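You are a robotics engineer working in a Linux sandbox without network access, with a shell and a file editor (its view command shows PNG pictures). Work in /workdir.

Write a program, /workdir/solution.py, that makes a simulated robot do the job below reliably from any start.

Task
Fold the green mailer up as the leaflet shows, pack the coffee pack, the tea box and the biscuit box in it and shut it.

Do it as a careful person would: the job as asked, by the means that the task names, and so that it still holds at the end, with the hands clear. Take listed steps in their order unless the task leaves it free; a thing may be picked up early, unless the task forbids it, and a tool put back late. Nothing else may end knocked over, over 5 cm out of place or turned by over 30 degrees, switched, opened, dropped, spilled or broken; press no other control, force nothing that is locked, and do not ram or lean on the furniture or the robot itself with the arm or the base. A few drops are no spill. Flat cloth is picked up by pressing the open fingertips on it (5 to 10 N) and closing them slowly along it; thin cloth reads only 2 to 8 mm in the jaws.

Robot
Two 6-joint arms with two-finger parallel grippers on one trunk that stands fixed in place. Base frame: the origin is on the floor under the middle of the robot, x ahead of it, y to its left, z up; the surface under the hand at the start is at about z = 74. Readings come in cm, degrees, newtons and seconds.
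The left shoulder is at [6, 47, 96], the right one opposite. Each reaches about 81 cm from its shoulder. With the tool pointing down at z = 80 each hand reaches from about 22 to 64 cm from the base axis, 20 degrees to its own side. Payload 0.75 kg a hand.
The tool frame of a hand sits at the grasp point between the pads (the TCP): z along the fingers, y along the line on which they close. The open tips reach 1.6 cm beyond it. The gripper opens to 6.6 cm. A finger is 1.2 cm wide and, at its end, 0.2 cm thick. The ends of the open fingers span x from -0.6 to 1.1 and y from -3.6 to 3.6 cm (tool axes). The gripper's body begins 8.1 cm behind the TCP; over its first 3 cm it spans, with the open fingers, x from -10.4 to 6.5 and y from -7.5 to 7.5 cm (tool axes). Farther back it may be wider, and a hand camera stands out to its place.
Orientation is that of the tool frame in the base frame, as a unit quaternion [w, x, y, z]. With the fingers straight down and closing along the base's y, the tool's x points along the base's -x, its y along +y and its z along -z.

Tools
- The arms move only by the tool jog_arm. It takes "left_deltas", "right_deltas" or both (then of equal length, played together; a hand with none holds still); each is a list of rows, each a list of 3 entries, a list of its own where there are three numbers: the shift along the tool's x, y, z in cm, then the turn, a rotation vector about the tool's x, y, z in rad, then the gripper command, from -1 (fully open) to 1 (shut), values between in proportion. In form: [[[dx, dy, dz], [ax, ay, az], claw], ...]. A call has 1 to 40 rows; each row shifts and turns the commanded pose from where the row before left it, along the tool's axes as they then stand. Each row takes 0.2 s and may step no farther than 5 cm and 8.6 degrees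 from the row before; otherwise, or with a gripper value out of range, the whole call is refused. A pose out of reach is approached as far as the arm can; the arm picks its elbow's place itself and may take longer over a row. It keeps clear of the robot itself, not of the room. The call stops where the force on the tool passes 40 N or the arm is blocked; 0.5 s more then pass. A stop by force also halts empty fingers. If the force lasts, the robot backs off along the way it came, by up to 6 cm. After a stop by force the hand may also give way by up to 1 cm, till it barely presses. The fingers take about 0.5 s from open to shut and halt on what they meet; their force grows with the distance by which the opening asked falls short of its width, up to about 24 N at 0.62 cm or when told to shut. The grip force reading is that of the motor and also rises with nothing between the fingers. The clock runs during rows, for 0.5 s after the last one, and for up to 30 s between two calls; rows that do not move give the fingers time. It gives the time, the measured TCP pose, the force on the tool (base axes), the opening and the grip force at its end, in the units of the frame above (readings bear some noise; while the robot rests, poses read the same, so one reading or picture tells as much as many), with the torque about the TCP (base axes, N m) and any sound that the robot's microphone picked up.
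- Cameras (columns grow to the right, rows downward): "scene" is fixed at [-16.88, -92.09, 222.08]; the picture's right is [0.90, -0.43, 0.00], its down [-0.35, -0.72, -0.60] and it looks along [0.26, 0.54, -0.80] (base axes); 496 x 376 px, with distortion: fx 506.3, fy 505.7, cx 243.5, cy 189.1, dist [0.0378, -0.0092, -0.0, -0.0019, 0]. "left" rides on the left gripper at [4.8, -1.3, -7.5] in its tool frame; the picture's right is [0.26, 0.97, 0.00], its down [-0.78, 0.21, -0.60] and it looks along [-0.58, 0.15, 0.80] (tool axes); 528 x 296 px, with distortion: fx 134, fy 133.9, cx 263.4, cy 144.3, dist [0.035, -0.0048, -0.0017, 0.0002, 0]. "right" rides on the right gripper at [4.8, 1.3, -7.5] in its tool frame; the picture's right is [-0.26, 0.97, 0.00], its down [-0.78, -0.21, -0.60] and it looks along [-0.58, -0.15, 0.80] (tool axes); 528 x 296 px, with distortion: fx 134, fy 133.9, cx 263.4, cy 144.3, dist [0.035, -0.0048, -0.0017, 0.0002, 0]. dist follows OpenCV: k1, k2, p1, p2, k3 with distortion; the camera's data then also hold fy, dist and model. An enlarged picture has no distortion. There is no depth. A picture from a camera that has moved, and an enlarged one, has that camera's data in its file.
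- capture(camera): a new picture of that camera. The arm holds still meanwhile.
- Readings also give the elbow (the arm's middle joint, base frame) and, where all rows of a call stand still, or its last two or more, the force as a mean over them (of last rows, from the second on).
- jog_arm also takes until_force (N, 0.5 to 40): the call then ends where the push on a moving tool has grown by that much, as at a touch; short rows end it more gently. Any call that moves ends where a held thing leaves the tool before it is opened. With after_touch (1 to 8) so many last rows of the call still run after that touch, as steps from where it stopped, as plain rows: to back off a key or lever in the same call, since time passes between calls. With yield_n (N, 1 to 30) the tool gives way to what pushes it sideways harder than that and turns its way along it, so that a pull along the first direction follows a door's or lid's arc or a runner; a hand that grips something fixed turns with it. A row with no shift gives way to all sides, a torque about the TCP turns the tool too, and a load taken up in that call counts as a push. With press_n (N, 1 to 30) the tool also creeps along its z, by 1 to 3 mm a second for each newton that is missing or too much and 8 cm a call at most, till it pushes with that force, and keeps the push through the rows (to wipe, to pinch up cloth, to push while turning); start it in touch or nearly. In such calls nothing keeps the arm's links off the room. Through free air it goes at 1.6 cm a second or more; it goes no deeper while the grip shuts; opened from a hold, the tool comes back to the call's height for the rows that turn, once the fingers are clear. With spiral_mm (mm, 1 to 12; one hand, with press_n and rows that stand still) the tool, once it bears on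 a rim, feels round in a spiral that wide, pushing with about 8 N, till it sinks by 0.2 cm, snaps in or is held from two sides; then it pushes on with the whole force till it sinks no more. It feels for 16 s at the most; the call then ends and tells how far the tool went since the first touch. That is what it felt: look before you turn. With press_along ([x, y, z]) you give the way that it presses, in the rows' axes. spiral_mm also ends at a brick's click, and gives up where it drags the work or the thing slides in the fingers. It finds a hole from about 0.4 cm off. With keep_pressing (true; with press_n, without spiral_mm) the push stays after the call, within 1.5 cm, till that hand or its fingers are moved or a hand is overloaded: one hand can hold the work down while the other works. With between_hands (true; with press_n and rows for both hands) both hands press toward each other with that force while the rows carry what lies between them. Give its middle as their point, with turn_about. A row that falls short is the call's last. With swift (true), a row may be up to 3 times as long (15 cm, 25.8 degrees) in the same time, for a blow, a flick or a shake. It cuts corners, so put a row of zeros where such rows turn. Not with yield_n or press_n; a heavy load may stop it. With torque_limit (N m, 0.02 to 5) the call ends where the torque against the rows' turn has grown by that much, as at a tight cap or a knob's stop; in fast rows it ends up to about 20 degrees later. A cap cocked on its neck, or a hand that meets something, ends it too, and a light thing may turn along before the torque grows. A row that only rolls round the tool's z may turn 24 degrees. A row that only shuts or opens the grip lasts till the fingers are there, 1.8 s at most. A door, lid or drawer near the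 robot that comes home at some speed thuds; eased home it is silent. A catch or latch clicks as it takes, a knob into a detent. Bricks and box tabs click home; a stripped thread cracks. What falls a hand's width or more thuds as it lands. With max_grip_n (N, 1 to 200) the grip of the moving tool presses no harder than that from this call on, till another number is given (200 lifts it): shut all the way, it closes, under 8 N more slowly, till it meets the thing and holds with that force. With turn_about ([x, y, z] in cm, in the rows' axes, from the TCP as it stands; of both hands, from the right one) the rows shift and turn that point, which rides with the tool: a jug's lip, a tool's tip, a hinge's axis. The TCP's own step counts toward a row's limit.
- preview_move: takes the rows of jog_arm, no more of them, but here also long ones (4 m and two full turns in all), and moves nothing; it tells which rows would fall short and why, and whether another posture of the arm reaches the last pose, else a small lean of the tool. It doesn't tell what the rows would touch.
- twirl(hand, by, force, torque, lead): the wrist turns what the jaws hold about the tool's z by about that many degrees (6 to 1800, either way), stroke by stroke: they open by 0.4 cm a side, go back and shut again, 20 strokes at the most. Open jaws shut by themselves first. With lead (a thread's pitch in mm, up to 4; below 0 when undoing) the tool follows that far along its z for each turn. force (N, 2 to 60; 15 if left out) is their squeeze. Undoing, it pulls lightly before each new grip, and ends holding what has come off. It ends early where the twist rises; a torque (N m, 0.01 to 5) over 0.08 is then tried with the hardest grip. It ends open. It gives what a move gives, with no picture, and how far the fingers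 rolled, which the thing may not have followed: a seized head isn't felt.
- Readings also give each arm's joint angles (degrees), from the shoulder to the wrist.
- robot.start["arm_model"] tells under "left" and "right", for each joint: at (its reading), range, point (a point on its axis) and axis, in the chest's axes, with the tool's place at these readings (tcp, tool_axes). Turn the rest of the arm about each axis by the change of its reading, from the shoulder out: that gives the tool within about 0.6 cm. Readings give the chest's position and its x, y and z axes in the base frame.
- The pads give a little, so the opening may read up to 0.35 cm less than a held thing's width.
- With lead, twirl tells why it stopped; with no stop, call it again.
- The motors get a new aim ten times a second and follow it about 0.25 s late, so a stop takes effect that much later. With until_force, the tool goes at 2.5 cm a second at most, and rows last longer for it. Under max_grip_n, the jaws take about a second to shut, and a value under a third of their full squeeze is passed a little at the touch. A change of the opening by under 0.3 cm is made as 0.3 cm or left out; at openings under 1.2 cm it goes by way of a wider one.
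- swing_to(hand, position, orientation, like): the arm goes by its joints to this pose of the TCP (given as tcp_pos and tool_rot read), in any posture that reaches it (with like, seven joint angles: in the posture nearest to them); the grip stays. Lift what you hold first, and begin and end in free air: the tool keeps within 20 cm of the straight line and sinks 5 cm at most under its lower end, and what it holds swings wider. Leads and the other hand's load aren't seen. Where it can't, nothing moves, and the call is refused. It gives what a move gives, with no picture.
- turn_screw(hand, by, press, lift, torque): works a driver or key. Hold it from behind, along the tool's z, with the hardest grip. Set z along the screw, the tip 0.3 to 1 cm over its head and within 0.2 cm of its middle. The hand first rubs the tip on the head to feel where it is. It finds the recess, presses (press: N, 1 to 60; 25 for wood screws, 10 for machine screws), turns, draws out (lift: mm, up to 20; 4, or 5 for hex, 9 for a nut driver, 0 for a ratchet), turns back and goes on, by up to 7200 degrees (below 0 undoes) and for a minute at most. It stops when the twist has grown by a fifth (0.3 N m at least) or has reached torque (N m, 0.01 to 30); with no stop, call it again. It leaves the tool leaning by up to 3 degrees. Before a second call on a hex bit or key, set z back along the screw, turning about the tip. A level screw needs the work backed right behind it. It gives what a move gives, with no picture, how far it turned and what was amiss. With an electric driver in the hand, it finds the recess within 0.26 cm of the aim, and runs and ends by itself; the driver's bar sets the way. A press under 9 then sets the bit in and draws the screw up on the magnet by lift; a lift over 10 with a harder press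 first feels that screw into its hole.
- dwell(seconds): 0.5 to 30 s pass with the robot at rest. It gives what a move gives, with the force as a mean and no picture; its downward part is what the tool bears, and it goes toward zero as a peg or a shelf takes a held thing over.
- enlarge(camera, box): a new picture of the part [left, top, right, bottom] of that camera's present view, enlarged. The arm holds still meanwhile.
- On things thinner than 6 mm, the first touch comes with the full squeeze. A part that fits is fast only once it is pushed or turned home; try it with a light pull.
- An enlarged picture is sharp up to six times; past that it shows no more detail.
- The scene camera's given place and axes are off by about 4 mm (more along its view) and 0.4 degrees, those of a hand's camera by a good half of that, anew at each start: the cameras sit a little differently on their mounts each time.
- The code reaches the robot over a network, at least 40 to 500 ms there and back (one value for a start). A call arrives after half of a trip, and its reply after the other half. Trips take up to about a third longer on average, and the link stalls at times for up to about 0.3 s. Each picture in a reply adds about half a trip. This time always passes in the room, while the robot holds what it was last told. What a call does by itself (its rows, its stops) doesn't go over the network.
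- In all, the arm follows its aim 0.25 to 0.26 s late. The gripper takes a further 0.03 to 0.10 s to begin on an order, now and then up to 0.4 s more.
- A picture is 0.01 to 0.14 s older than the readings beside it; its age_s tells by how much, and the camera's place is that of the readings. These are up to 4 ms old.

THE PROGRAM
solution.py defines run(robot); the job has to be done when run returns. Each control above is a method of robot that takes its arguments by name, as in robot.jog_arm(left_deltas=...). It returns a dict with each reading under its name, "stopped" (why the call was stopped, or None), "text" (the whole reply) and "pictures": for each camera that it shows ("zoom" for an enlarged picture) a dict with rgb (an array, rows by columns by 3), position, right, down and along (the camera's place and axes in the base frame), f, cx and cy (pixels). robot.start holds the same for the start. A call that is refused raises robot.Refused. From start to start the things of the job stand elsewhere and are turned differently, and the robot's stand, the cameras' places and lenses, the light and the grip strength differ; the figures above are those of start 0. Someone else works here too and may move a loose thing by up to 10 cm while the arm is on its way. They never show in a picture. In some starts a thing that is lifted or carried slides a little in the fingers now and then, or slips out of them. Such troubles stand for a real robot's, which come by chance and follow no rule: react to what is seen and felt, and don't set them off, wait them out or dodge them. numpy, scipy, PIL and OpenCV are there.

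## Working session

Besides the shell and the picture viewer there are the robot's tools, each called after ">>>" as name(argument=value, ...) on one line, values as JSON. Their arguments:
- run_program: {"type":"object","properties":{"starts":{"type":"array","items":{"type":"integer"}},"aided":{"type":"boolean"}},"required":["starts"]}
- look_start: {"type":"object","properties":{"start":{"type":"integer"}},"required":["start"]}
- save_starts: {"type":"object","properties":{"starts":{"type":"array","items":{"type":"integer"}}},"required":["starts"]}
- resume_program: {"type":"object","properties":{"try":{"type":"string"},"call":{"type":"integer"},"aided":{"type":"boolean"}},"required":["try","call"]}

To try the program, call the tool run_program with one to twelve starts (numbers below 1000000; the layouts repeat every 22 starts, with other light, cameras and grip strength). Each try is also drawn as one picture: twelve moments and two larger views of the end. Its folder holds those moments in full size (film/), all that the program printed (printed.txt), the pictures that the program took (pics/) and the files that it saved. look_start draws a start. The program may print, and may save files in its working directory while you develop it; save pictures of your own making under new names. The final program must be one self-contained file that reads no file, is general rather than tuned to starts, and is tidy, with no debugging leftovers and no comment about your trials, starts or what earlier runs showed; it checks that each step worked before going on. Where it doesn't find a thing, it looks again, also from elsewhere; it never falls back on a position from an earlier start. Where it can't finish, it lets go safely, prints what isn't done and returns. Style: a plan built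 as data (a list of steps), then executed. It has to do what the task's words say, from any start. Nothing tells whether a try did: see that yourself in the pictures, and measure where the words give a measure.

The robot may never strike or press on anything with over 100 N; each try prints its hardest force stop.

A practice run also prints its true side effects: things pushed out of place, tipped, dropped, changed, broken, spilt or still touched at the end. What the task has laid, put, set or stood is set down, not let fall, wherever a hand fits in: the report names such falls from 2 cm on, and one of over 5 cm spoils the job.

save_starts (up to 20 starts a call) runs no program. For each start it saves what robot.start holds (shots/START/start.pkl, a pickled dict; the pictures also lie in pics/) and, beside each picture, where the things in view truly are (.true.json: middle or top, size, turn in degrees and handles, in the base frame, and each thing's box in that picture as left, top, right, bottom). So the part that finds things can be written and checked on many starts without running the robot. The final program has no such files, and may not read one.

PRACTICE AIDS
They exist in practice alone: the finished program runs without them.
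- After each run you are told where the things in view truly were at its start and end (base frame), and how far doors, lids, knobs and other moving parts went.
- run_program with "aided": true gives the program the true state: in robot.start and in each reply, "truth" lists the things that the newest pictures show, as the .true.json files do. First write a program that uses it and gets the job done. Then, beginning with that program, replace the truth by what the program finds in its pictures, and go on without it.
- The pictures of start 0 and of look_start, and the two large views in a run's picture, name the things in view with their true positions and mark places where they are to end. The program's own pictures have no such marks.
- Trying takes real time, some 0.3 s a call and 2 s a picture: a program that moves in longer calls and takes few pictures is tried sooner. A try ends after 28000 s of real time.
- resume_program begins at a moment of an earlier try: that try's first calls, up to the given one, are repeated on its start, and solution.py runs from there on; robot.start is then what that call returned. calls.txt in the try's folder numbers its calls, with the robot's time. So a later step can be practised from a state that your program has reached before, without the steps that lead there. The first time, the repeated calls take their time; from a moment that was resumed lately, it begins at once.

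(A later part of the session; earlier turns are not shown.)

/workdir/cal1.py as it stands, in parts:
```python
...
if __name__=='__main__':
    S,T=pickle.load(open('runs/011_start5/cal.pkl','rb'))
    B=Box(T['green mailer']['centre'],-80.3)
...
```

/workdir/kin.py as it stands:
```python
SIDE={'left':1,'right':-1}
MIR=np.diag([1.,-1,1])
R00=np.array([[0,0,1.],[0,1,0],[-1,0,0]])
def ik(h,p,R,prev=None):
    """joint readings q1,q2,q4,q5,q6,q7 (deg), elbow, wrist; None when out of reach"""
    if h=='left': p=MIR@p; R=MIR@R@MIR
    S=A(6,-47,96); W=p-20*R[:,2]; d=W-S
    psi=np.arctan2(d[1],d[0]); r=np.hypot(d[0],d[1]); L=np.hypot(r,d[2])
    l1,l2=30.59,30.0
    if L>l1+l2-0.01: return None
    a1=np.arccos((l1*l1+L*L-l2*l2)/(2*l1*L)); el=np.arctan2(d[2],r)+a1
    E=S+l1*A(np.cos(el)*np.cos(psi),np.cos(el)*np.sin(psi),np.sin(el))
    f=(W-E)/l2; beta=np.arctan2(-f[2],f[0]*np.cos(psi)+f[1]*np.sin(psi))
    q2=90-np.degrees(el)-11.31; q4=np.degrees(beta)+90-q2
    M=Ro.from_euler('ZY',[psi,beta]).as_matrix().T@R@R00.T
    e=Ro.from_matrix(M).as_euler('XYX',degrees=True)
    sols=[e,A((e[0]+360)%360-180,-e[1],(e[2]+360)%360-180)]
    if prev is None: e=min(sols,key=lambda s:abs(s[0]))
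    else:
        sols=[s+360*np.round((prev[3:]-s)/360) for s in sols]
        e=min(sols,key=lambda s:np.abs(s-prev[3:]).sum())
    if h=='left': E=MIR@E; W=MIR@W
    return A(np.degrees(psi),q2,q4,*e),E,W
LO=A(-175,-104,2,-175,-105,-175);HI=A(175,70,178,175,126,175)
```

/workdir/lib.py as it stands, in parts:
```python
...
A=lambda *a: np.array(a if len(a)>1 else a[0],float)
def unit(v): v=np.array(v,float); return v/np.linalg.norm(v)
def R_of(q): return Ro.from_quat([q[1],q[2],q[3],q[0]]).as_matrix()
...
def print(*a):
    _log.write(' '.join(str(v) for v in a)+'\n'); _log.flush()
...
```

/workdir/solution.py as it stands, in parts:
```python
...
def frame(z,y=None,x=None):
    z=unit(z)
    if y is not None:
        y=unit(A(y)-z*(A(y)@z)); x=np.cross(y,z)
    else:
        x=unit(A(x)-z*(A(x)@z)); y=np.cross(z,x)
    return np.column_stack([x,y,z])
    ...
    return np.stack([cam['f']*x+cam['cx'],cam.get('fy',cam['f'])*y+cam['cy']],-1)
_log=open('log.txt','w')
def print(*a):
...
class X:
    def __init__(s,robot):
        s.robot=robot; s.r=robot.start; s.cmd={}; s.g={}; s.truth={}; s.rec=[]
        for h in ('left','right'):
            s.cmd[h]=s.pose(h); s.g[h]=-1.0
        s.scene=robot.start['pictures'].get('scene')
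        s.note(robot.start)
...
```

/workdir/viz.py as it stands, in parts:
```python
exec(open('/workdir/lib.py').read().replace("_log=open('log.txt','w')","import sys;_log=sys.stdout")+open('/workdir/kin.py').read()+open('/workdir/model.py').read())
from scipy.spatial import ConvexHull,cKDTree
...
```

View /workdir/v/m.png

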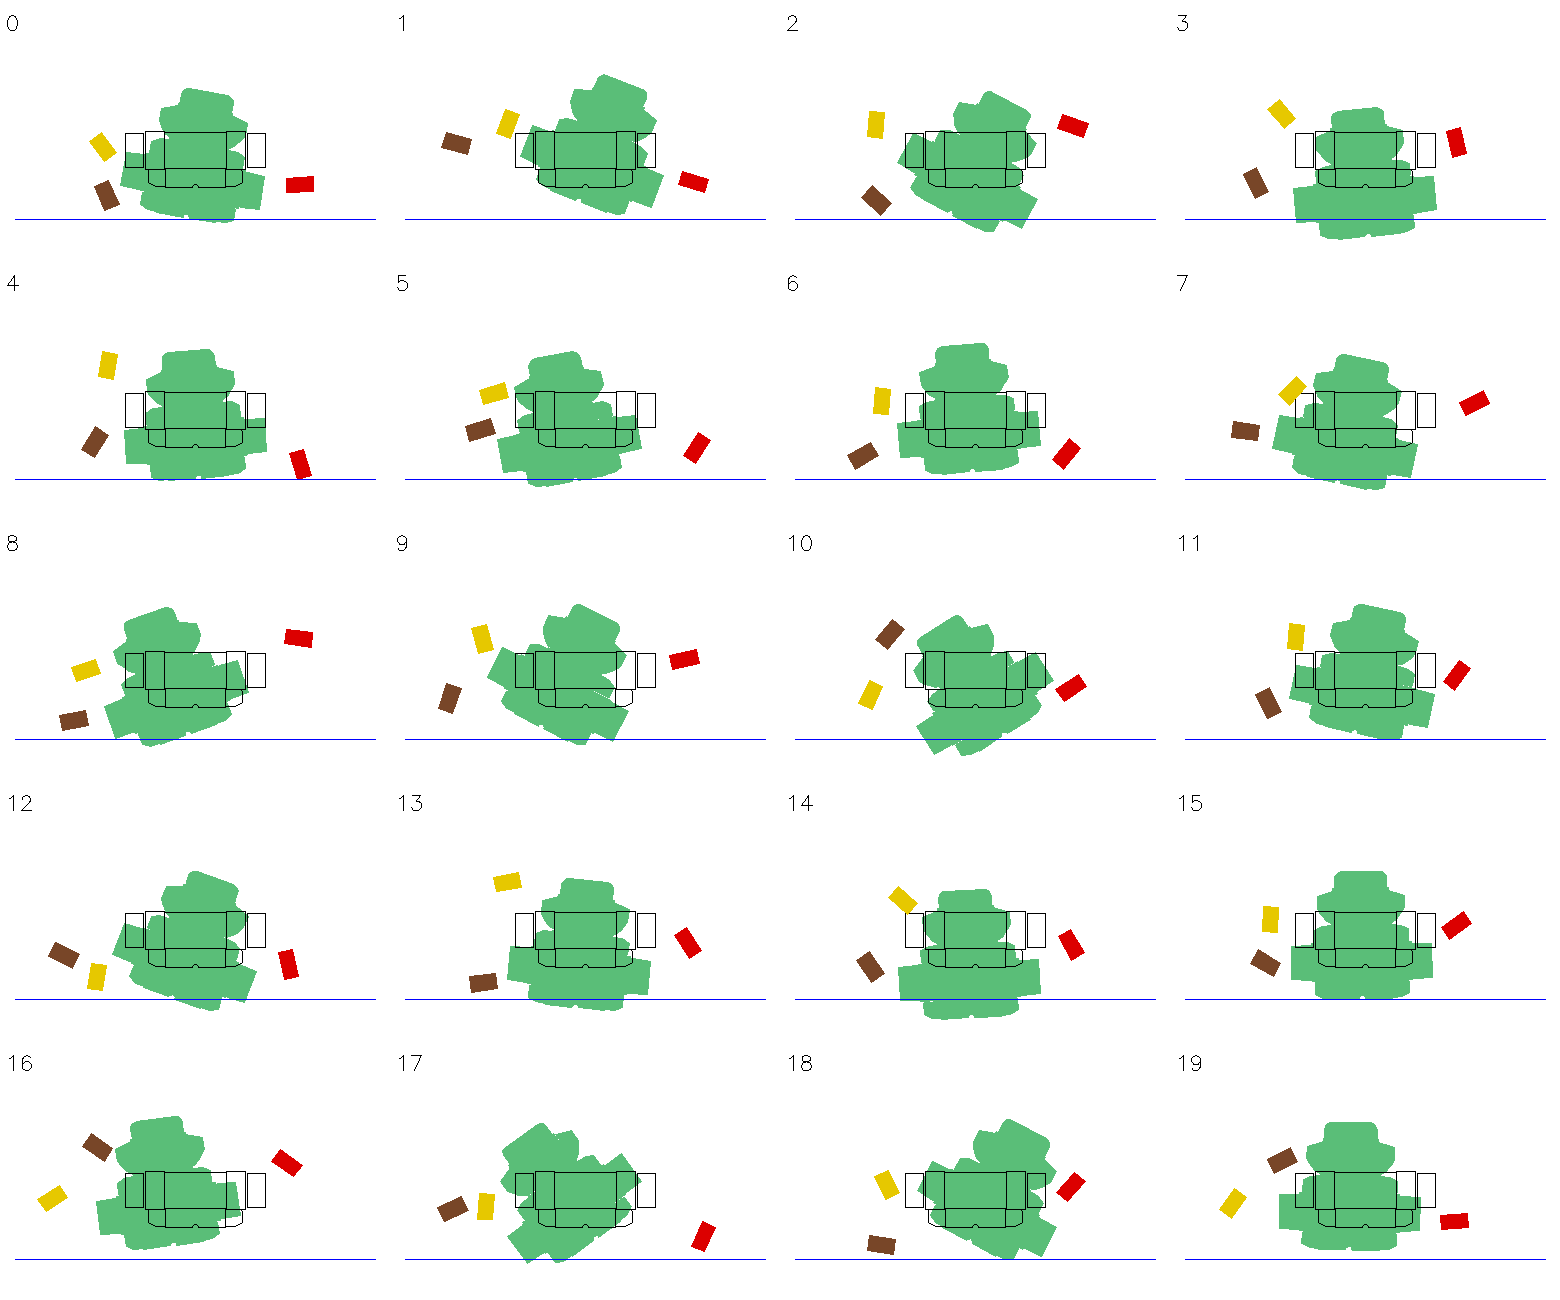

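```bash
cd /workdir && cat > fr2.py <<'EOF'
exec(open('viz.py').read())
rec=pickle.load(open('runs/011_start5/rec.pkl','rb'))
for h in ('right','left'):
    Tq=[];Er=[]
    for r,cmd,W in rec:
        if h not in W: continue
        j=r[h+'_joint angles']; q=A(j[0],j[1],*j[3:])
        p=A(r[h+'_tcp_pos']);R=R_of(r[h+'_tool_rot'])
        qm,E,Wr=ik(h,p,R,q); qd=ik(h,*cmd[h],q)[0]
        S=A(6,47*SIDE[h],96); f=unit(Wr-E); y=unit(np.cross([0,0,1],Wr-S)); a6=unit(np.cross(f,R[:,2]))*np.sign(q[4]); m=-SIDE[h]
        J=[(S,A(0,0,m)),(S,y),(E,y),(Wr,m*f),(Wr,a6),(Wr,m*R[:,2])]
        F=A(r[h+'_ft_force']);M=A(r[h+'_torque'])
        Tq.append([a@(M+np.cross(p-c,F)/100) for c,a in J]); Er.append(qm-qd)
    Tq=np.array(Tq);Er=np.array(Er)
    for i in range(6):
        k=np.polyfit(Tq[:,i],Er[:,i],1); print(h,i,k,'res',np.std(Er[:,i]-np.polyval(k,Tq[:,i])).round(2),'sd',np.std(Er[:,i]).round(2),'tau sd',Tq[:,i].std().round(2))
    print(np.c_[Tq[:12,1],Er[:12,1],Tq[:12,2],Er[:12,2]].T)
EOF
python3 fr2.py
```

```text
right 0 [ 0.02 -0.16] res 0.3 sd 0.3 tau sd 0.47
right 1 [0.04 0.03] res 0.88 sd 0.88 tau sd 0.82
right 2 [ 0.15 -0.02] res 0.36 sd 0.48 tau sd 2.1
right 3 [-0.51  0.21] res 0.28 sd 0.29 tau sd 0.17
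right 4 [0.03 0.11] res 0.3 sd 0.3 tau sd 1.35
right 5 [ 4.76 -0.3 ] res 0.44 sd 0.47 tau sd 0.04
[[-0.37  0.2   0.84  0.76  1.83  2.08 -0.26  1.15  1.05  0.07 -0.25  2.66]
 [ 0.38 -0.97  0.99 -0.45  1.38 -0.28  1.39 -0.81 -0.37  1.05 -0.87 -0.37]
 [-1.99  1.88 -1.2   2.48  1.1   3.81 -2.55  3.04  3.14 -2.32  2.04  4.23]
 [-0.15  0.95 -0.51  0.03  0.18 -0.25 -0.82  0.41 -0.02 -0.7   0.47 -0.05]]
left 0 [ 0.07 -0.07] res 0.13 sd 0.13 tau sd 0.49
left 1 [0.14 0.61] res 0.96 sd 0.97 tau sd 0.71
left 2 [ 0.11 -0.1 ] res 0.36 sd 0.43 tau sd 2.12
left 3 [ 0.04 -0.27] res 0.29 sd 0.29 tau sd 0.17
left 4 [0.07 0.04] res 0.41 sd 0.43 tau sd 1.36
left 5 [3.68 0.07] res 0.28 sd 0.31 tau sd 0.04
[[-0.13  0.88 -0.26  0.76 -0.32 -1.65  1.94 -0.27  1.31  1.06  0.44  0.58]
 [ 0.45 -0.03  1.87  0.01  1.69 -0.35  2.04  1.74 -0.15 -0.07  1.7   2.16]
 [-1.97  2.89 -2.77  1.32 -2.63 -1.46  1.85 -2.54  3.16  3.07 -1.37 -1.82]
 [-0.1  -0.32 -0.28 -0.03 -0.14 -0.61 -0.65 -0.7  -0.05  0.14 -0.32 -0.73]]
```

```bash
cd /workdir && head -12 runs/011_start5/calls.txt | cut -c1-200; ls runs/011_start5; mkdir -p src && cat > src/a_core.py <<'EOF'
"""Folds a roll-end mailer from its flat blank, packs three goods in it and shuts it.

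Lengths are in cm and angles in degrees. The box frame has its origin on the table under the
middle of the mailer's floor: u runs toward the lid, v to the left, w up.
"""
from collections import namedtuple

import cv2
import numpy as np
from scipy.ndimage import map_coordinates
from scipy.optimize import least_squares
from scipy.spatial.transform import Rotation

TABLE = 74.0
HANDS = ('left', 'right')
SIDE = {'left': 1, 'right': -1}
OTHER = {'left': 'right', 'right': 'left'}
OPEN, SHUT = -1.0, 1.0
X, Y, Z = np.eye(3)


class Trouble(Exception):
    """A step did not go as planned."""


# ---------------------------------------------------------------- geometry

def vec(*a):
    return np.array(a, float)


def unit(v):
    return np.asarray(v, float) / np.linalg.norm(v)


def cos(deg):
    return np.cos(np.radians(deg))


def sin(deg):
    return np.sin(np.radians(deg))


def turn(axis, deg):
    """Matrix of a turn about an axis."""
    return cv2.Rodrigues(unit(axis) * np.radians(deg))[0]


def turn_by(degs):
    """Matrix of a rotation vector given in degrees."""
    return cv2.Rodrigues(np.radians(np.asarray(degs, float)))[0]


def rotvec(R):
    return Rotation.from_matrix(R).as_rotvec()


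def lean(toward, deg, spin=0.0):
    """Fingers down, the wrist leaning by deg toward an azimuth, then rolled by spin.

    With no spin the jaws close level and the hand's camera is on the lower side."""
    d = vec(cos(toward), sin(toward), 0)
    z = -d * sin(deg) - Z * cos(deg)
    x = d * cos(deg) - Z * sin(deg)
    return np.column_stack([x, np.cross(z, x), z]) @ turn(Z, spin)


Pose = namedtuple('Pose', 'p R grip')


def jaw_gap(grip):
    return 3.3 * (1 - grip)


def grip_for(gap):
    return float(np.clip(1 - gap / 3.3, OPEN, SHUT))


# ---------------------------------------------------------------- arms

class Arm:
    """Kinematics of one arm, with the errors that part its true pose from its readings."""

    UPPER, FORE, HAND, CRANK = 30.59, 30.0, 20.0, 11.31
    LOW = vec(-170, -100, 5, -170, -100, -172)
    HIGH = vec(170, 68, 172, 170, 122, 172)
    TOOL = np.array([[0, 0, 1.0], [0, 1, 0], [-1, 0, 0]])
    # Spread of the errors: joint zeros, stand's tilt, stand's place, camera's turn, camera's place.
    SPREAD = vec(1, 1.2, 1.2, 3, 2.5, 2.5, .3, .3, .3, .3, .15, .25, .25, .25, .22, .15, .25)

    def __init__(self, name):
        self.name = name
        self.mirror = np.diag([1.0, -SIDE[name], 1.0])
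        self.shoulder = vec(6, 47 * SIDE[name], 96)
        self.errors = np.zeros(17)
        self.lag = Lag()

    def links(self, q):
        """Elbow, wrist, tool place and tool axes for joint angles."""
        rise, dip = 90 - q[1] - self.CRANK, q[1] + q[2] - 90
        out = vec(cos(q[0]), sin(q[0]), 0)
        elbow = self.UPPER * (out * cos(rise) + Z * sin(rise))
        wrist = elbow + self.FORE * (out * cos(dip) - Z * sin(dip))
        R = turn(Z, q[0]) @ turn(Y, dip) @ turn(X, q[3]) @ turn(Y, q[4]) @ turn(X, q[5]) @ self.TOOL
        m, s = self.mirror, self.shoulder
        return s + m @ elbow, s + m @ wrist, s + m @ (wrist + self.HAND * R[:, 2]), m @ R @ m

    def read_pose(self, q):
        return self.links(q)[2:]

    def true_pose(self, q, errors=None):
        e = self.errors if errors is None else errors
        p, R = self.read_pose(q + e[:6])
        tilt = turn_by([e[6], e[7], 0])
        return self.shoulder + tilt @ (p - self.shoulder) + e[8:11], tilt @ R

    def joints_for(self, p, R, near=None):
        """The readings at which the tool truly has this pose; None if there are none."""
        e, m = self.errors, self.mirror
        tilt = turn_by([e[6], e[7], 0]).T
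        R = m @ tilt @ R @ m
        d = m @ tilt @ (p - e[8:11] - self.shoulder) - self.HAND * R[:, 2]
        reach, far = np.hypot(d[0], d[1]), np.linalg.norm(d)
        if far > self.UPPER + self.FORE - 0.1:
            return None
        swing = np.degrees(np.arctan2(d[1], d[0]))
        rise = np.degrees(np.arctan2(d[2], reach)
                          + np.arccos((self.UPPER ** 2 + far ** 2 - self.FORE ** 2) / (2 * self.UPPER * far)))
        dip = np.degrees(np.arctan2(self.UPPER * sin(rise) - d[2], reach - self.UPPER * cos(rise)))
        M = (turn(Z, swing) @ turn(Y, dip)).T @ R @ self.TOOL.T
        a, b, c = np.degrees([np.arctan2(M[1, 0], -M[2, 0]), np.arccos(np.clip(M[0, 0], -1, 1)),
                              np.arctan2(M[0, 1], M[0, 2])])
        wrists = [vec(a, b, c), vec(a % 360 - 180, -b, c % 360 - 180)]
        if near is None:
            wrist = min(wrists, key=lambda w: abs(w[0]))
        else:
            wrists = [w + 360 * np.round((near[3:] - w) / 360) for w in wrists]
            wrist = min(wrists, key=lambda w: np.abs(w - near[3:]).sum())
        shoulder = 90 - rise - self.CRANK
        q = np.r_[swing, shoulder, dip + 90 - shoulder, wrist] - e[:6]
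        return q if (q > self.LOW).all() and (q < self.HIGH).all() else None

    def load(self, q):
        """Rough share of its full weight that each joint bears."""
        dip = q[1] + q[2] - 90
        hand = self.mirror @ self.links(q)[3][:, 2]
        out, across = vec(cos(q[0]), sin(q[0]), 0), vec(-sin(q[0]), cos(q[0]), 0)
        elbow = 0.75 * cos(dip) + 0.25 * hand @ out
        return vec(0, 0.55 * sin(q[1] + self.CRANK) + 0.5 * elbow, elbow,
                   hand @ across * cos(dip), hand @ out * cos(q[3]), 0)


class Lag:
    """How far each joint comes to rest off its aim, by its load and the way it last went."""

    GUESS = np.array([[0, 0, -.15, 0], [.1, .5, -.5, -.5], [0, 0, -.45, 0],
                      [0, 0, -.2, 0], [0, 0, -.2, 0], [0, 0, -.3, 0]])
    TRUST = vec(0.3, 0.15, 0.5, 0.5)

    def __init__(self):
        self.weight = np.tile(np.diag(self.TRUST), (6, 1, 1))
        self.moment = self.GUESS * self.TRUST
        self.gain = self.GUESS.copy()

    @staticmethod
    def terms(load, way):
        return np.column_stack([np.ones(6), load, way, way * load])

    def expect(self, load, way):
        return (self.terms(load, way) * self.gain).sum(1)

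    def learn(self, load, way, found):
        t = self.terms(load, way)
        self.weight += t[:, :, None] * t[:, None, :]
        self.moment += t * found[:, None]
        self.gain = np.linalg.solve(self.weight, self.moment[:, :, None])[:, :, 0]


class Rig:
    """Moves the hands along true paths, making up for the arms' errors and friction."""

    ROWS = 40

    def __init__(self, robot):
        self.robot = robot
        self.arms = {h: Arm(h) for h in HANDS}
        self.now = robot.start
        self.aim, self.goal, self.way, self.turned_at = {}, {}, {}, {}
        self.grip = {h: OPEN for h in HANDS}
        for h in HANDS:
            self.adopt(h)

    def call(self, name, **args):
        reply = getattr(self.robot, name)(**args)
        if 'left_joint angles' in reply:
            self.now = reply
        return reply

    def joints(self, hand):
        return np.delete(np.array(self.now[hand + '_joint angles'], float), 2)

    def pose(self, hand):
        """Where the tool truly is."""
        return Pose(*self.arms[hand].true_pose(self.joints(hand)), self.grip[hand])

    def target(self, hand):
        """Where the tool was last sent."""
        return Pose(*self.arms[hand].true_pose(self.goal[hand]), self.grip[hand])

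    def force(self, hand):
        return np.array(self.now[hand + '_ft_force'], float)

    def gap(self, hand):
        return self.now[hand + '_grip_width']

    def adopt(self, hand):
        """Takes the pose that is read as the pose that is commanded."""
        q = self.joints(hand)
        self.aim[hand], self.goal[hand] = self.arms[hand].read_pose(q), q
        self.way[hand], self.turned_at[hand] = np.zeros(6), q

    def swing(self, hand, pose):
        """Sends a hand to a pose in free air by an absolute command."""
        arm = self.arms[hand]
        q = arm.joints_for(pose.p, pose.R)
        if q is None:
            raise Trouble(f'the {hand} hand cannot reach {np.round(pose.p)}')
        p, R = arm.read_pose(q)
        reply = self.call('swing_to', hand=hand, position=p.tolist(), like=np.insert(q, 2, 0).tolist(),
                          orientation=np.roll(Rotation.from_matrix(R).as_quat(), 1).tolist())
        self.adopt(hand)
        if reply['stopped']:
            raise Trouble(f"the {hand} arm was stopped: {reply['stopped']}")
        self.aim[hand], self.goal[hand] = (p, R), q

    def move(self, paths, step=3.0, turn_step=6.0, rest=0, by_joints=False):
        """Takes each hand through its poses, in straight lines or evenly by its joints."""
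        paths = {h: [w] if isinstance(w, Pose) else list(w) for h, w in paths.items()}
        tracks = {h: [(self.goal[h], self.grip[h])] for h in paths}
        for i in range(max(map(len, paths.values()))):
            ends = {h: w[min(i, len(w) - 1)] for h, w in paths.items()}
            legs = {h: self.leg(h, tracks[h][-1][0], ends[h], by_joints) for h in paths}
            count = 1
            for h, leg in legs.items():
                poses = [self.arms[h].read_pose(q) for q in leg(12)]
                for (p, R), (p1, R1) in zip(poses, poses[1:]):
                    count = max(count, 12 * np.linalg.norm(p1 - p) / step,
                                12 * np.degrees(np.linalg.norm(rotvec(R.T @ R1))) / turn_step)
            for h, leg in legs.items():
                tracks[h] += [(q, ends[h].grip) for q in leg(int(np.ceil(count - 1e-3)))[1:]]
        self.play({h: t[1:] + t[-1:] * rest for h, t in tracks.items()})

    def leg(self, hand, q0, end, by_joints):
        """A function that gives the joint angles at so many even steps of a leg."""
        arm = self.arms[hand]

        def solve(p, R, near):
            q = arm.joints_for(p, R, near)
            if q is None:
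                raise Trouble(f'the {hand} hand cannot reach {np.round(p)}')
            return q

        def straight(count):
            p0, R0 = arm.true_pose(q0)
            spin, qs = np.degrees(rotvec(R0.T @ end.R)), [q0]
            for t in np.linspace(0, 1, count + 1)[1:]:
                qs.append(solve(p0 + (end.p - p0) * t, R0 @ turn_by(spin * t), qs[-1]))
            return qs

        if by_joints:
            return lambda count: list(np.linspace(q0, solve(end.p, end.R, None), count + 1))
        return straight

    def row(self, hand, q, grip):
        """The row that takes a hand's joints on to q."""
        arm, went = self.arms[hand], q - self.turned_at[hand]
        moved = np.abs(went) > 0.1
        self.way[hand] = np.where(moved, np.sign(went), self.way[hand])
        self.turned_at[hand] = q - np.clip(went, -0.1, 0.1)
        p0, R0 = self.aim[hand]
        p, R = arm.read_pose(q - arm.lag.expect(arm.load(q), self.way[hand]))
        shift, spin = R0.T @ (p - p0), rotvec(R0.T @ R)
        shift *= min(1, 4.95 / (np.linalg.norm(shift) + 1e-9))
        spin *= min(1, np.radians(8.5) / (np.linalg.norm(spin) + 1e-9))
        self.aim[hand] = p0 + R0 @ shift, R0 @ turn_by(np.degrees(spin))
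        self.goal[hand], self.grip[hand] = q, grip
        return [shift.tolist(), spin.tolist(), float(grip)]

    def play(self, tracks):
        for first in range(0, len(next(iter(tracks.values()))), self.ROWS):
            rows = {h + '_deltas': [self.row(h, *r) for r in t[first:first + self.ROWS]]
                    for h, t in tracks.items()}
            reply = self.call('jog_arm', **rows)
            if reply['stopped']:
                for h in HANDS:
                    self.adopt(h)
                raise Trouble(f"an arm was stopped: {reply['stopped']}")

    def learn(self, hand):
        """Notes how far a hand at rest in free air is off its aim."""
        arm, goal = self.arms[hand], self.goal[hand]
        load, way = arm.load(goal), self.way[hand]
        arm.lag.learn(load, way, self.joints(hand) - goal + arm.lag.expect(load, way))
EOF
cat > src/b_box.py <<'EOF'


# ---------------------------------------------------------------- the mailer

CARD = 0.3
Panel = namedtuple('Panel', 'parent pivot axis outline')


def blank_panels():
    """The panels of the flat blank, each with the crease on which it hangs."""
    def both(half):
        return np.array(half + [(u, -v) for u, v in half[::-1]])

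    notch = [(-12.45 + 1.07 * cos(a), 1.07 * sin(a)) for a in (15, 45, 70, 90)]
    corner = [(27.75 + 2.3 * sin(a), 6.45 + 2.3 * cos(a)) for a in (0, 22, 45, 68, 90)]
    ear = np.array([(6.45, 10.02), (6.47, 15.33), (6.87, 15.7), (10.65, 15.7), (11.95, 13.2), (12.13, 10.02)])
    wing = np.array([(12.65, 9.25), (12.82, 10.08), (13.25, 10.92), (14.02, 11.92), (14.8, 12.58),
                     (16.12, 13.58), (17.7, 14.55), (21.87, 14.55), (23.72, 9.25)])
    outer = np.array([(-6.28, 10.3), (-6.28, 16.65), (6.28, 16.65), (6.28, 10.3)])
    top = np.array([(-5.85, 16.65), (-5.83, 17.32), (5.83, 17.32), (5.85, 16.65)])
    inner = np.array([(-5.83, 17.32), (-5.58, 23.42), (5.58, 23.42), (5.83, 17.32)])
    panels = {
        'floor': Panel(None, None, None, both([(-6.15, 10.3), (6.15, 10.3)])),
        'front wall': Panel('floor', (-6.15, 0), Y, both(notch + [(-12.45, 10.02), (-6.15, 10.02)])),
        'back wall': Panel('floor', (6.15, 0), -Y, both([(6.15, 10.02), (12.45, 10.02)])),
        'lid': Panel('back wall', (12.45, 0), -Y, both([(12.45, 9.25), (24.42, 9.25)])),
        'flap': Panel('lid', (24.42, 0), -Y, both([(24.42, 8.75)] + corner)),
    }
    for side, s in SIDE.items():
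        panels[side + ' front ear'] = Panel('front wall', (0, s * 10.0), s * X, ear * (-1, s))
        panels[side + ' back ear'] = Panel('back wall', (0, s * 10.0), s * X, ear * (1, s))
        panels[side + ' wing'] = Panel('lid', (0, s * 9.18), s * X, wing * (1, s))
        panels[side + ' outer wall'] = Panel('floor', (0, s * 10.32), s * X, outer * (1, s))
        panels[side + ' wall top'] = Panel(side + ' outer wall', (0, s * 16.62), s * X, top * (1, s))
        panels[side + ' inner wall'] = Panel(side + ' wall top', (0, s * 17.32), s * X, inner * (1, s))
    return panels


PANELS = blank_panels()


class Mailer:
    """Where the mailer lies and how far each of its creases is folded."""

    def __init__(self, x, y, yaw, folds=None):
        self.place = vec(x, y, yaw)
        self.origin, self.R = vec(x, y, TABLE), turn(Z, yaw)
        self.folds = {**dict.fromkeys(PANELS, 0.0), **(folds or {})}

    def but(self, folds):
        return Mailer(*self.place, {**self.folds, **folds})

    def point(self, *uvw):
        return self.origin + self.R @ vec(*uvw)

    def local(self, p):
        return (p - self.origin) @ self.R

    def frames(self):
        """For each panel, the turn and shift from the flat blank to the base frame."""
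        frames = {}
        for name, panel in PANELS.items():
            if panel.parent is None:
                frames[name] = self.R, self.origin
                continue
            R, pivot = turn(panel.axis, self.folds[name]), vec(*panel.pivot, CARD / 2)
            R0, t0 = frames[panel.parent]
            frames[name] = R0 @ R, t0 + R0 @ (pivot - R @ pivot)
        return frames

    def pose(self, uvw, R, grip=SHUT, finger=0):
        """The tool pose that puts a fingertip at a point, point and axes in the box frame.

        finger is 1 or -1 for the finger on that side of the tool's y, 0 for the middle."""
        R = self.R @ R
        return Pose(self.point(*uvw) - R @ fingertip(grip, finger), R, grip)


def fingertip(grip=SHUT, finger=0):
    return vec(0.2, finger * (jaw_gap(grip) / 2 + 0.1), 1.6)
EOF
cat > src/c_see.py <<'EOF'


# ---------------------------------------------------------------- pictures

class View:
    """A picture with the place and axes (right, down, along) of its camera."""

    def __init__(self, picture, arm=None, q=None):
        self.rgb = np.asarray(picture['rgb'], np.float32)
        self.focus = vec(picture['f'], picture.get('fy', picture['f']))
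        self.centre = vec(picture['cx'], picture['cy'])
        self.dist = np.zeros(5) if picture.get('dist') is None else np.array(picture['dist'], float)
        self.given = (np.array(picture['position'], float),
                      np.column_stack([picture[k] for k in ('right', 'down', 'along')]).astype(float))
        self.arm, self.q = arm, q
        self.camera = self.given
        if arm:
            p, R = arm.read_pose(q)
            self.mount = R.T @ (self.given[0] - p), R.T @ self.given[1]
            self.camera = self.on_hand(arm.errors)

    def on_hand(self, errors):
        """The camera's true place and axes, for given errors of the arm that bears it."""
        p, R = self.arm.true_pose(self.q, errors)
        return p + R @ (self.mount[0] + errors[14:17]), R @ turn_by(errors[11:14]) @ self.mount[1]

    def nudged(self, by):
        return self.camera[0] + by[:3], turn_by(by[3:]) @ self.camera[1]

    def project(self, points, camera=None):
        origin, axes = camera or self.camera
        d = (points - origin) @ axes
        depth = np.maximum(d[..., 2], 1e-3)
        x, y = d[..., 0] / depth, d[..., 1] / depth
        k1, k2, p1, p2, k3 = self.dist
        r2 = np.minimum(x * x + y * y, 6.0)
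        s = 1 + r2 * (k1 + r2 * (k2 + r2 * k3))
        bent = np.stack([x * s + 2 * p1 * x * y + p2 * (r2 + 2 * x * x),
                         y * s + p1 * (r2 + 2 * y * y) + 2 * p2 * x * y], -1)
        return bent * self.focus + self.centre

    def colours(self, pixels):
        """Colours at pixel positions; black outside the picture."""
        at = [pixels[..., 1], pixels[..., 0]]
        return np.stack([map_coordinates(self.rgb[..., c], at, order=1) for c in range(3)], -1)


def is_green(rgb):
    return rgb[..., 1] - np.maximum(rgb[..., 0], rgb[..., 2]) > 0.11 * (rgb[..., 1] + 12)


def inside(outline, u, v):
    return cv2.pointPolygonTest(outline.astype(np.float32), (float(u), float(v)), False) >= 0


def blank_rim(spacing=0.5):
    """Points along the rim of the flat blank and the outward direction at each."""
    points, normals = [], []
    for panel in PANELS.values():
        for a, b in zip(panel.outline, np.roll(panel.outline, -1, 0)):
            out = unit([b[1] - a[1], a[0] - b[0]])
            if inside(panel.outline, *((a + b) / 2 + 0.05 * out)):
                out = -out
            count = max(1, int(np.linalg.norm(b - a) / spacing))
            for t in (np.arange(count) + 0.5) / count:
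                p = a + (b - a) * t
                if not any(inside(o.outline, *(p + out * far)) for o in PANELS.values() for far in (.1, .5, .9)):
                    points.append([*p, CARD / 2])
                    normals.append([*out, 0])
    return np.array(points), np.array(normals)


RIM, RIM_OUT = blank_rim()


def match_rim(view, mailer, reach, camera=None):
    """Finds where green meets the table near the rim: rim indices, pixels and their normals."""
    points, out = RIM @ mailer.R.T + mailer.origin, RIM_OUT @ mailer.R.T
    at = view.project(points, camera)
    along = view.project(points + 0.05 * np.cross(out, Z), camera) - at
    normal = along[:, ::-1] * (1, -1) / (np.linalg.norm(along, axis=1, keepdims=True) + 1e-9)
    normal *= np.sign(((view.project(points + 0.05 * out, camera) - at) * normal).sum(1, keepdims=True))
    steps = np.arange(-reach - 3, reach + 3.01, 0.5)
    colours = view.colours(at[:, None] + steps[None, :, None] * normal[:, None])
    green, found, offsets = is_green(colours), [], []
    for i, (g, c) in enumerate(zip(green, colours)):
        ends = [k for k in np.flatnonzero(g[:-1] & ~g[1:]) if 6 <= k < len(g) - 7
                and g[k - 5:k].all() and not g[k + 2:k + 7].any() and c[k + 6].sum() > 1.25 * c[k - 5].sum()]
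        if ends:
            k = min(ends, key=lambda k: abs(steps[k]))
            rise = c[k + 6] - c[k - 5]
            share = np.clip((c[k - 5:k + 7] - c[k - 5]) @ rise / (rise @ rise), 0, 1)
            found.append(i)
            offsets.append(steps[k + 6] - 0.5 * (share.sum() - 0.5))
    found = np.array(found, int)
    return found, at[found] + normal[found] * np.reshape(offsets, (-1, 1)), normal[found]


def rim_misfit(view, mailer, match, camera=None):
    found, pixels, normal = match
    return ((view.project(RIM[found] @ mailer.R.T + mailer.origin, camera) - pixels) * normal).sum(1)


def find_blank(views):
    """Searches the table for the flat blank; gives it with the share of it that shows green."""
    cell = 0.5
    xs, ys = np.arange(-20, 100, cell), np.arange(-65, 65, cell)
    grid = np.stack(np.meshgrid(xs, ys, [TABLE + CARD], indexing='ij'), -1)[:, :, 0]
    evidence = np.zeros(grid.shape[:2], np.float32)
    for view in views:
        rgb = view.colours(view.project(grid))
        evidence += np.where(is_green(rgb), 1.0, np.where(rgb.sum(-1) > 330, -1.0, 0.0))
    evidence, best = np.clip(evidence, -1, 1), (-np.inf, None)
    for yaw in range(-180, 180, 3):
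        shape = np.zeros((129, 129), np.float32)
        for panel in PANELS.values():
            cells = panel.outline @ turn(Z, yaw)[:2, :2].T / cell + 64
            cv2.fillPoly(shape, [np.round(cells[:, ::-1]).astype(np.int32)], 1.0)
        area = shape.sum()
        shape -= 0.6 * (cv2.dilate(shape, np.ones((9, 9))) - shape)
        score = cv2.matchTemplate(evidence, shape, cv2.TM_CCORR) / area
        i, j = np.unravel_index(score.argmax(), score.shape)
        if score[i, j] > best[0]:
            best = score[i, j], Mailer(xs[i + 64], ys[j + 64], yaw)
    return best[1], best[0]


def calibrate(arms, views, mailer):
    """Fits both arms' errors and the blank's place to pictures of the flat blank."""
    def unpack(x):
        return Mailer(*x[:3]), {h: x[3 + 17 * i:20 + 17 * i] for i, h in enumerate(HANDS)}

    def misfit(x):
        m, errors = unpack(x)
        rims = [0.5 * rim_misfit(v, m, match, v.on_hand(errors[v.arm.name])) for v, match in zip(views, matches)]
        soft = np.concatenate(rims)
        soft = np.sign(soft) * scale * np.sqrt(np.log1p((soft / scale) ** 2))
        return np.concatenate([soft, (x[:3] - mailer.place) / 3] + [errors[h] / Arm.SPREAD for h in HANDS])

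    x = np.concatenate([mailer.place] + [arms[h].errors for h in HANDS])
    for reach, scale in ((18, 3.0), (12, 1.5), (6, 0.7), (3, 0.4), (2, 0.3)):
        m, errors = unpack(x)
        matches = [match_rim(v, m, reach, v.on_hand(errors[v.arm.name])) for v in views]
        x = least_squares(misfit, x, method='lm', max_nfev=8 * len(x), xtol=1e-4, ftol=1e-4).x
    m, errors = unpack(x)
    for h in HANDS:
        arms[h].errors = errors[h]
    for v in views:
        v.camera = v.on_hand(v.arm.errors)
    return m, [rim_misfit(v, m, match) for v, match in zip(views, matches)]
EOF
cat > src/dev.py <<'EOF'


import pickle, os, builtins, traceback, time
np.set_printoptions(precision=2,suppress=True,linewidth=200)
_log=open('log.txt','w')
def print(*a):
    _log.write(' '.join(str(v) for v in a)+'\n'); _log.flush()
ABBR={'green mailer '+k:k for k in PANELS}
for _s in HANDS: ABBR[f'green mailer {_s} lid wing']=_s+' wing'
ABBR['green mailer tuck flap']='flap'
def short(n): return ''.join(w[0] for w in n.split()).upper() if ' ' in n else n.upper()
class Dev(Rig):
    def __init__(s,robot):
        s.n=0; s.truth={}; s.seen=[]; s.npic=0; Rig.__init__(s,robot); s.note(robot.start)
    def note(s,r):
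        if r.get('truth'):
            s.seen=[t['name'] for t in r['truth']]
            for t in r['truth']: s.truth[t['name']]=t
    def call(s,name,**a):
        r=Rig.call(s,name,**a); s.n+=1; s.note(r)
        extra=[l for l in r['text'].split('\n') if not l.startswith(('time:','left_','right_','chest','stop')) and 'joints allow' not in l]
        if extra and name in('jog_arm','swing_to','dwell'): print('  TEXT',s.n,extra)
        return r
    def mark(s,name,**more):
        d={k:v for k,v in s.__dict__.items() if k not in('robot','now','arms')}
        d['arms']={h:(a.errors,a.lag.__dict__) for h,a in s.arms.items()}; d['more']=more
        pickle.dump(d,open(f'state_{name}.pkl','wb')); print(f'MARK {name} call {s.n}')
    def load(s,path):
        d=pickle.load(open(path,'rb'))
        for h,(e,l) in d.pop('arms').items(): s.arms[h].errors=e; s.arms[h].lag.__dict__.update(l)
        s.__dict__.update(d); return d['more']
    def cap(s,c='scene'):
        r=s.call('capture',camera=c); p=r['pictures'][c]
        v=View(p) if c=='scene' else View(p,s.arms[c],s.joints(c))
        if c=='scene': s.scene={k:w for k,w in p.items() if k!='rgb'}
        return v
    def zoom(s,P,rad):
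        v=View({**s.scene,'rgb':np.zeros((2,2,3))}); q=v.project(np.asarray(P,float)); w=rad*v.focus[0]/np.linalg.norm(P-v.camera[0])
        b=[max(0,q[0]-w*1.32),max(0,q[1]-w),min(496,q[0]+w*1.32),min(376,q[1]+w)]
        return View(s.call('enlarge',camera='scene',box=[int(v) for v in b])['pictures']['zoom'])
    def folds(s): return {ABBR[n]:t['now'] for n,t in s.truth.items() if 'now' in t and n in ABBR}
    def angles(s,tag=''):
        o=''
        for n in s.seen:
            t=s.truth[n]
            if 'now' in t and abs(t['now'])>=1: o+=f" {short(ABBR.get(n,n))}={t['now']:.0f}"
            elif n=='green mailer': o=f" M={t['centre']} yaw={t['yaw']+90} tilt={t['tilt']}"+o
        print('   ',tag,o)
    def true_box(s):
        t=s.truth['green mailer']; return Mailer(*t['centre'][:2],t['yaw']+90,s.folds())
    def st(s,m,h,finger=0,tag=''):
        a,b=s.pose(h),s.target(h); o=fingertip(a.grip,finger)
        print(f"{tag} #{s.n} {h[0]} tip={m.local(a.p+a.R@o)} goal={m.local(b.p+b.R@o)} F={(s.force(h)@m.R).round(0)} w={s.gap(h)}")
def run(robot):
    try: main(Dev(robot))
    except Exception: print(traceback.format_exc()[-900:])
EOF
cat > mk.sh <<'EOF'
#!/bin/bash
cd /workdir; cat src/a_core.py src/b_box.py src/c_see.py src/dev.py "$@" > solution.py; python3 -m py_compile solution.py
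EOF
cat > env.py <<'EOF'
import sys
exec(''.join(open('/workdir/src/'+f).read() for f in ('a_core.py','b_box.py','c_see.py','dev.py')).replace("_log=open('log.txt','w')","_log=sys.stdout"))
from PIL import Image
EOF
cat > t1.py <<'EOF'
exec(open('env.py').read())
S,T=pickle.load(open('runs/011_start5/cal.pkl','rb'))
arms={h:Arm(h) for h in HANDS}
e=[]
for h,c,r in S:
    q=np.delete(np.array(r[h+'_joint angles']),2); p,R=arms[h].read_pose(q); e.append(np.r_[p-r[h+'_tcp_pos'],arms[h].joints_for(p,R)-q])
print(np.abs(e).max(0))
st=pickle.load(open('shots/5/start.pkl','rb')); t=time.time()
m,sc=find_blank([View(st['pictures']['scene'])]); print(m.place,sc,time.time()-t)
def sub(I):
    arms={h:Arm(h) for h in HANDS}
    V=[View(S[i][1],arms[S[i][0]],np.delete(np.array(S[i][2][S[i][0]+'_joint angles']),2)) for i in I]
    t=time.time(); mm,res=calibrate(arms,V,m); print(mm.place,time.time()-t,np.sqrt(np.mean(np.concatenate(res)**2)))
    return arms,mm
a0,m0=sub(range(44))
for h in HANDS: print(a0[h].errors)
for I in ([0,1,2,3,7,10,13,19,23,26,29,30,35,37,41,43],[5,6,9,15,17,18,20,21,22,24,25,28,31,34,36,38]):
  a1,m1=sub(I)
  for h in HANDS:
    d=[]
    for uvw,R in (((0,24,0),lean(90,35,90)),((0,0,0),lean(90,25,0)),((6,12,20),lean(90,60,0)),((0,10,3),lean(90,0,90))):
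        s=SIDE[h]; M=np.diag([1,s,1.]); C=Mailer(38,0,0); P=C.pose(M@uvw,M@R@M); q=a0[h].joints_for(P.p,P.R)
        d.append(m1.local(a1[h].true_pose(q)[0])-m0.local(P.p))
    print(h,np.array(d).ravel())
EOF
python3 t1.py
```

```text
1 3.2 s jog_arm
2 3.3 s capture
3 7.3 s jog_arm
4 7.3 s capture
5 11.0 s jog_arm
6 11.1 s capture
7 16.4 s jog_arm
8 16.5 s capture
9 22.0 s jog_arm
10 22.1 s capture
11 25.3 s jog_arm
12 25.4 s capture
cal.pkl
calls.txt
film
film.png
log.txt
pics
printed.txt
rec.pkl
solution.py
[0.09 0.09 0.11 0.   0.   0.   0.   0.   0.  ]
[28.   5.5  9. ] 0.96129847 1.4018585681915283
[29.12  5.08  9.4 ] 23.234797954559326 0.419899157088525
[ 0.    0.22  0.09  1.11 -1.72 -1.97 -0.27 -0.12  0.03 -0.22 -0.03  0.11 -0.3   0.01  0.18  0.03 -0.24]
[ 0.63  0.61 -0.35 -3.33  0.65  1.45 -0.32 -0.48 -0.04  0.22 -0.03  0.04  0.04  0.02 -0.2  -0.06  0.22]
[29.05  5.05  9.4 ] 9.24652886390686 0.34577119166254827
left [-0.    0.08  0.13 -0.02  0.06  0.17 -0.07  0.06  0.11 -0.02  0.06  0.16]
right [-0.03 -0.02  0.02  0.02 -0.04  0.07  0.   -0.05  0.    0.01 -0.04  0.05]
[29.12  5.09  9.32] 7.909291982650757 0.39180603138088566
left [ 0.08 -0.04  0.01 -0.   -0.04 -0.01  0.05 -0.03  0.05  0.   -0.03 -0.01]
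right [ 0.05 -0.03 -0.02 -0.03  0.01  0.01  0.01 -0.02 -0.01 -0.   -0.01 -0.  ]
```

```bash
cd /workdir && cat > src/d_skill.py <<'EOF'


# ---------------------------------------------------------------- skills

DOWN = lean(180, 0)
SURVEY = [(44, 19, 100, 29, 30, -18), (31, 10, 120, 60, 35, 15), (46, 33, 73, 37, 45, -74),
          (23, 26, 95, 55, 51, -115), (55, 40, 48, 3, 80, -78), (45, 9, 114, 0, 50, 20),
          (58, 32, 73, 4, 67, 10), (44, 24, 91, 10, 36, 86), (62, 20, 104, -35, 32, 115)]


def mirrored(hand, R):
    """Tool axes given for the left hand, for either hand."""
    m = np.diag([1.0, SIDE[hand], 1.0])
    return m @ R @ m


def parked(hand, grip=SHUT):
    return Pose(vec(25, 42 * SIDE[hand], 108), DOWN, grip)
EOF
sed -i 's#src/c_see.py src/dev.py#src/c_see.py src/d_skill.py src/dev.py#' mk.sh; sed -i "s#'c_see.py','dev.py'#'c_see.py','d_skill.py','dev.py'#" env.py
cat > e.py <<'EOF'
def main(x):
    print(os.getcwd(), os.path.exists('/workdir/runs/011_start5/cal.pkl'))
    for h in HANDS:
        x.swing(h,parked(h)); print(h,x.joints(h)-x.goal[h])
    x.move({h:parked(h) for h in HANDS},rest=3)
    for h in HANDS: print(h,x.joints(h)-x.goal[h])
    m,sc=find_blank([x.cap()]); print(m.place,sc); x.angles()
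    V=[]
    for h in HANDS:
        for q in SURVEY:
            x.move({h:Pose(*x.arms[h].read_pose(vec(*q)),SHUT)},by_joints=True,rest=1)
            print(h,x.joints(h)-x.goal[h],x.pose(h).p-x.target(h).p,x.pose(h).p); x.learn(h); V.append(x.cap(h))
        x.move({h:parked(h)},by_joints=True,rest=1); x.learn(h)
    m,res=calibrate(x.arms,V,m); print(m.place,[(len(r),round(float(r.std()),2)) for r in res])
    for h in HANDS: print(x.arms[h].errors); print(x.arms[h].lag.gain.T)
    x.mark('cal',m=m.place)
    P=lambda m,w:{h:m.pose((0,8*SIDE[h],w),mirrored(h,lean(90,28))) for h in HANDS}
    x.move(P(m,14),by_joints=True)
    for w in (2,0.3,0,-0.3):
        x.move(P(m,w),step=1.5,rest=1)
        for h in HANDS: x.st(m,h)
    for f in (0.25,0.5,0.75,1):
        c=Mailer(*(m.place*(1-f)+f*vec(30,-4,0)))
        x.move(P(c,-0.3),step=0.5,rest=1)
        for h in HANDS: x.st(c,h)
    x.move(P(c,10)); x.cap(); x.angles()
    x.mark('drag',m=c.place)
EOF
./mk.sh e.py
```

```text
(no output)
```

>>> run_program(starts=[5], aided=true)

```text
start 5: the program ran to its end; ended at 110 s after 53 calls; force stops 0; side effects: none; picture: runs/012_start5/film.png
truly, at the start (base frame, cm): green mailer middle [28.8, 5.4, 74.1], turned -80.0 degrees; coffee pack middle [33.4, 35.1, 75.6], turned -163.0 degrees; green mailer inside top [29.2, 5.5, 74.3], turned -80.0 degrees; tea box middle [45.6, 30.5, 75.5], turned -164.0 degrees; biscuit box middle [27.5, -37.1, 75.3], turned -123.0 degrees; green mailer right outer wall middle [31.1, -7.9, 74.1], turned to 0.0 degrees (shut 90.0, open 0.0); green mailer right back ear middle [40.0, -5.6, 74.1], turned to 0.0 degrees (shut 90.0, open 0.0); green mailer right wall top middle [31.7, -11.3, 74.1],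 turned to 0.0 degrees (shut 90.0, open 0.0); green mailer right inner wall middle [32.3, -14.7, 74.1], turned to 0.0 degrees (shut 90.0, open 0.0); green mailer right front ear middle [22.0, -8.7, 74.1], turned to -0.0 degrees (shut 90.0, open 0.0); green mailer back wall middle [38.0, 7.0, 74.1], turned to -0.0 degrees (shut 90.0, open 0.0); green mailer right lid wing middle [49.1, -2.8, 74.1], turned to 0.0 degrees (shut 90.0, open 0.0); green mailer front wall middle [19.7, 3.9, 74.1], turned to 0.0 degrees (shut 90.0, open 0.0); green mailer left back ear middle [35.7, 19.5, 74.1], turned to 0.0 degrees (shut 90.0, open 0.0); green mailer lid middle [47.0, 8.5, 74.1], turned to -0.0 degrees (shut 90.0, open 0.0); green mailer left inner wall middle [25.4, 25.5, 74.1], turned to 0.0 degrees (shut 90.0, open 0.0)
truly, at the end (base frame, cm): green mailer middle [30.5, -2.2, 74.2], turned -84.0 degrees; coffee pack middle [33.4, 35.1, 75.6], turned -163.0 degrees; green mailer inside top [30.9, -2.1, 74.3], turned -84.0 degrees; tea box middle [45.6, 30.5, 75.5], turned -164.0 degrees; biscuit box middle [27.5, -37.1, 75.3], turned -123.0 degrees; green mailer right outer wall middle [31.9, -15.6, 74.2], turned to 0.1 degrees (shut 90.0, open 0.0); green mailer left outer wall middle [29.2, 11.3, 74.2], turned to 0.0 degrees (shut 90.0, open 0.0); green mailer right front ear middle [22.7, -15.8, 74.2], turned to 0.0 degrees (shut 90.0, open 0.0); green mailer left wall top middle [28.8, 14.7, 74.2], turned to 0.0 degrees (shut 90.0, open 0.0); green mailer right inner wall middle [32.6, -22.5, 74.2], turned to -0.0 degrees (shut 90.0, open 0.0); green mailer left front ear middle [20.1, 9.6, 74.2], turned to 0.0 degrees (shut 90.0, open 0.0); green mailer left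 back ear middle [38.4, 11.4, 74.2], turned to 0.0 degrees (shut 90.0, open 0.0); green mailer right back ear middle [40.9, -13.9, 74.2], turned to 0.0 degrees (shut 90.0, open 0.0); green mailer front wall middle [21.3, -3.1, 74.2], turned to 0.2 degrees (shut 90.0, open 0.0); green mailer back wall middle [39.8, -1.2, 74.2], turned to -0.0 degrees (shut 90.0, open 0.0); green mailer left inner wall middle [28.5, 18.1, 74.2], turned to -0.0 degrees (shut 90.0, open 0.0)
truly, parts that move: green mailer right outer wall turns from 90 (shut) to 0 (open) degrees: 0 at the start, 0 to 0.2 on the way, 0.1 at the end; green mailer right back ear turns from 90 (shut) to 0 (open) degrees: 0 at the start, 0 to 0 on the way, 0 at the end; green mailer right wall top turns from 90 (shut) to 0 (open) degrees: 0 at the start, 0 to 0 on the way, -0 at the end; green mailer right inner wall turns from 90 (shut) to 0 (open) degrees: 0 at the start, 0 to 0 on the way, -0 at the end; green mailer right front ear turns from 90 (shut) to 0 (open) degrees: -0 at the start, -0 to -0 on the way, 0 at the end; green mailer back wall turns from 90 (shut) to 0 (open) degrees: -0 at the start, -0 to -0 on the way, -0 at the end; green mailer right lid wing turns from 90 (shut) to 0 (open) degrees: 0 at the start, 0 to 0 on the way, 0 at the end; green mailer front wall turns from 90 (shut) to 0 (open) degrees: 0 at the start, 0 to 0.2 on the way, 0.2 at the end
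```

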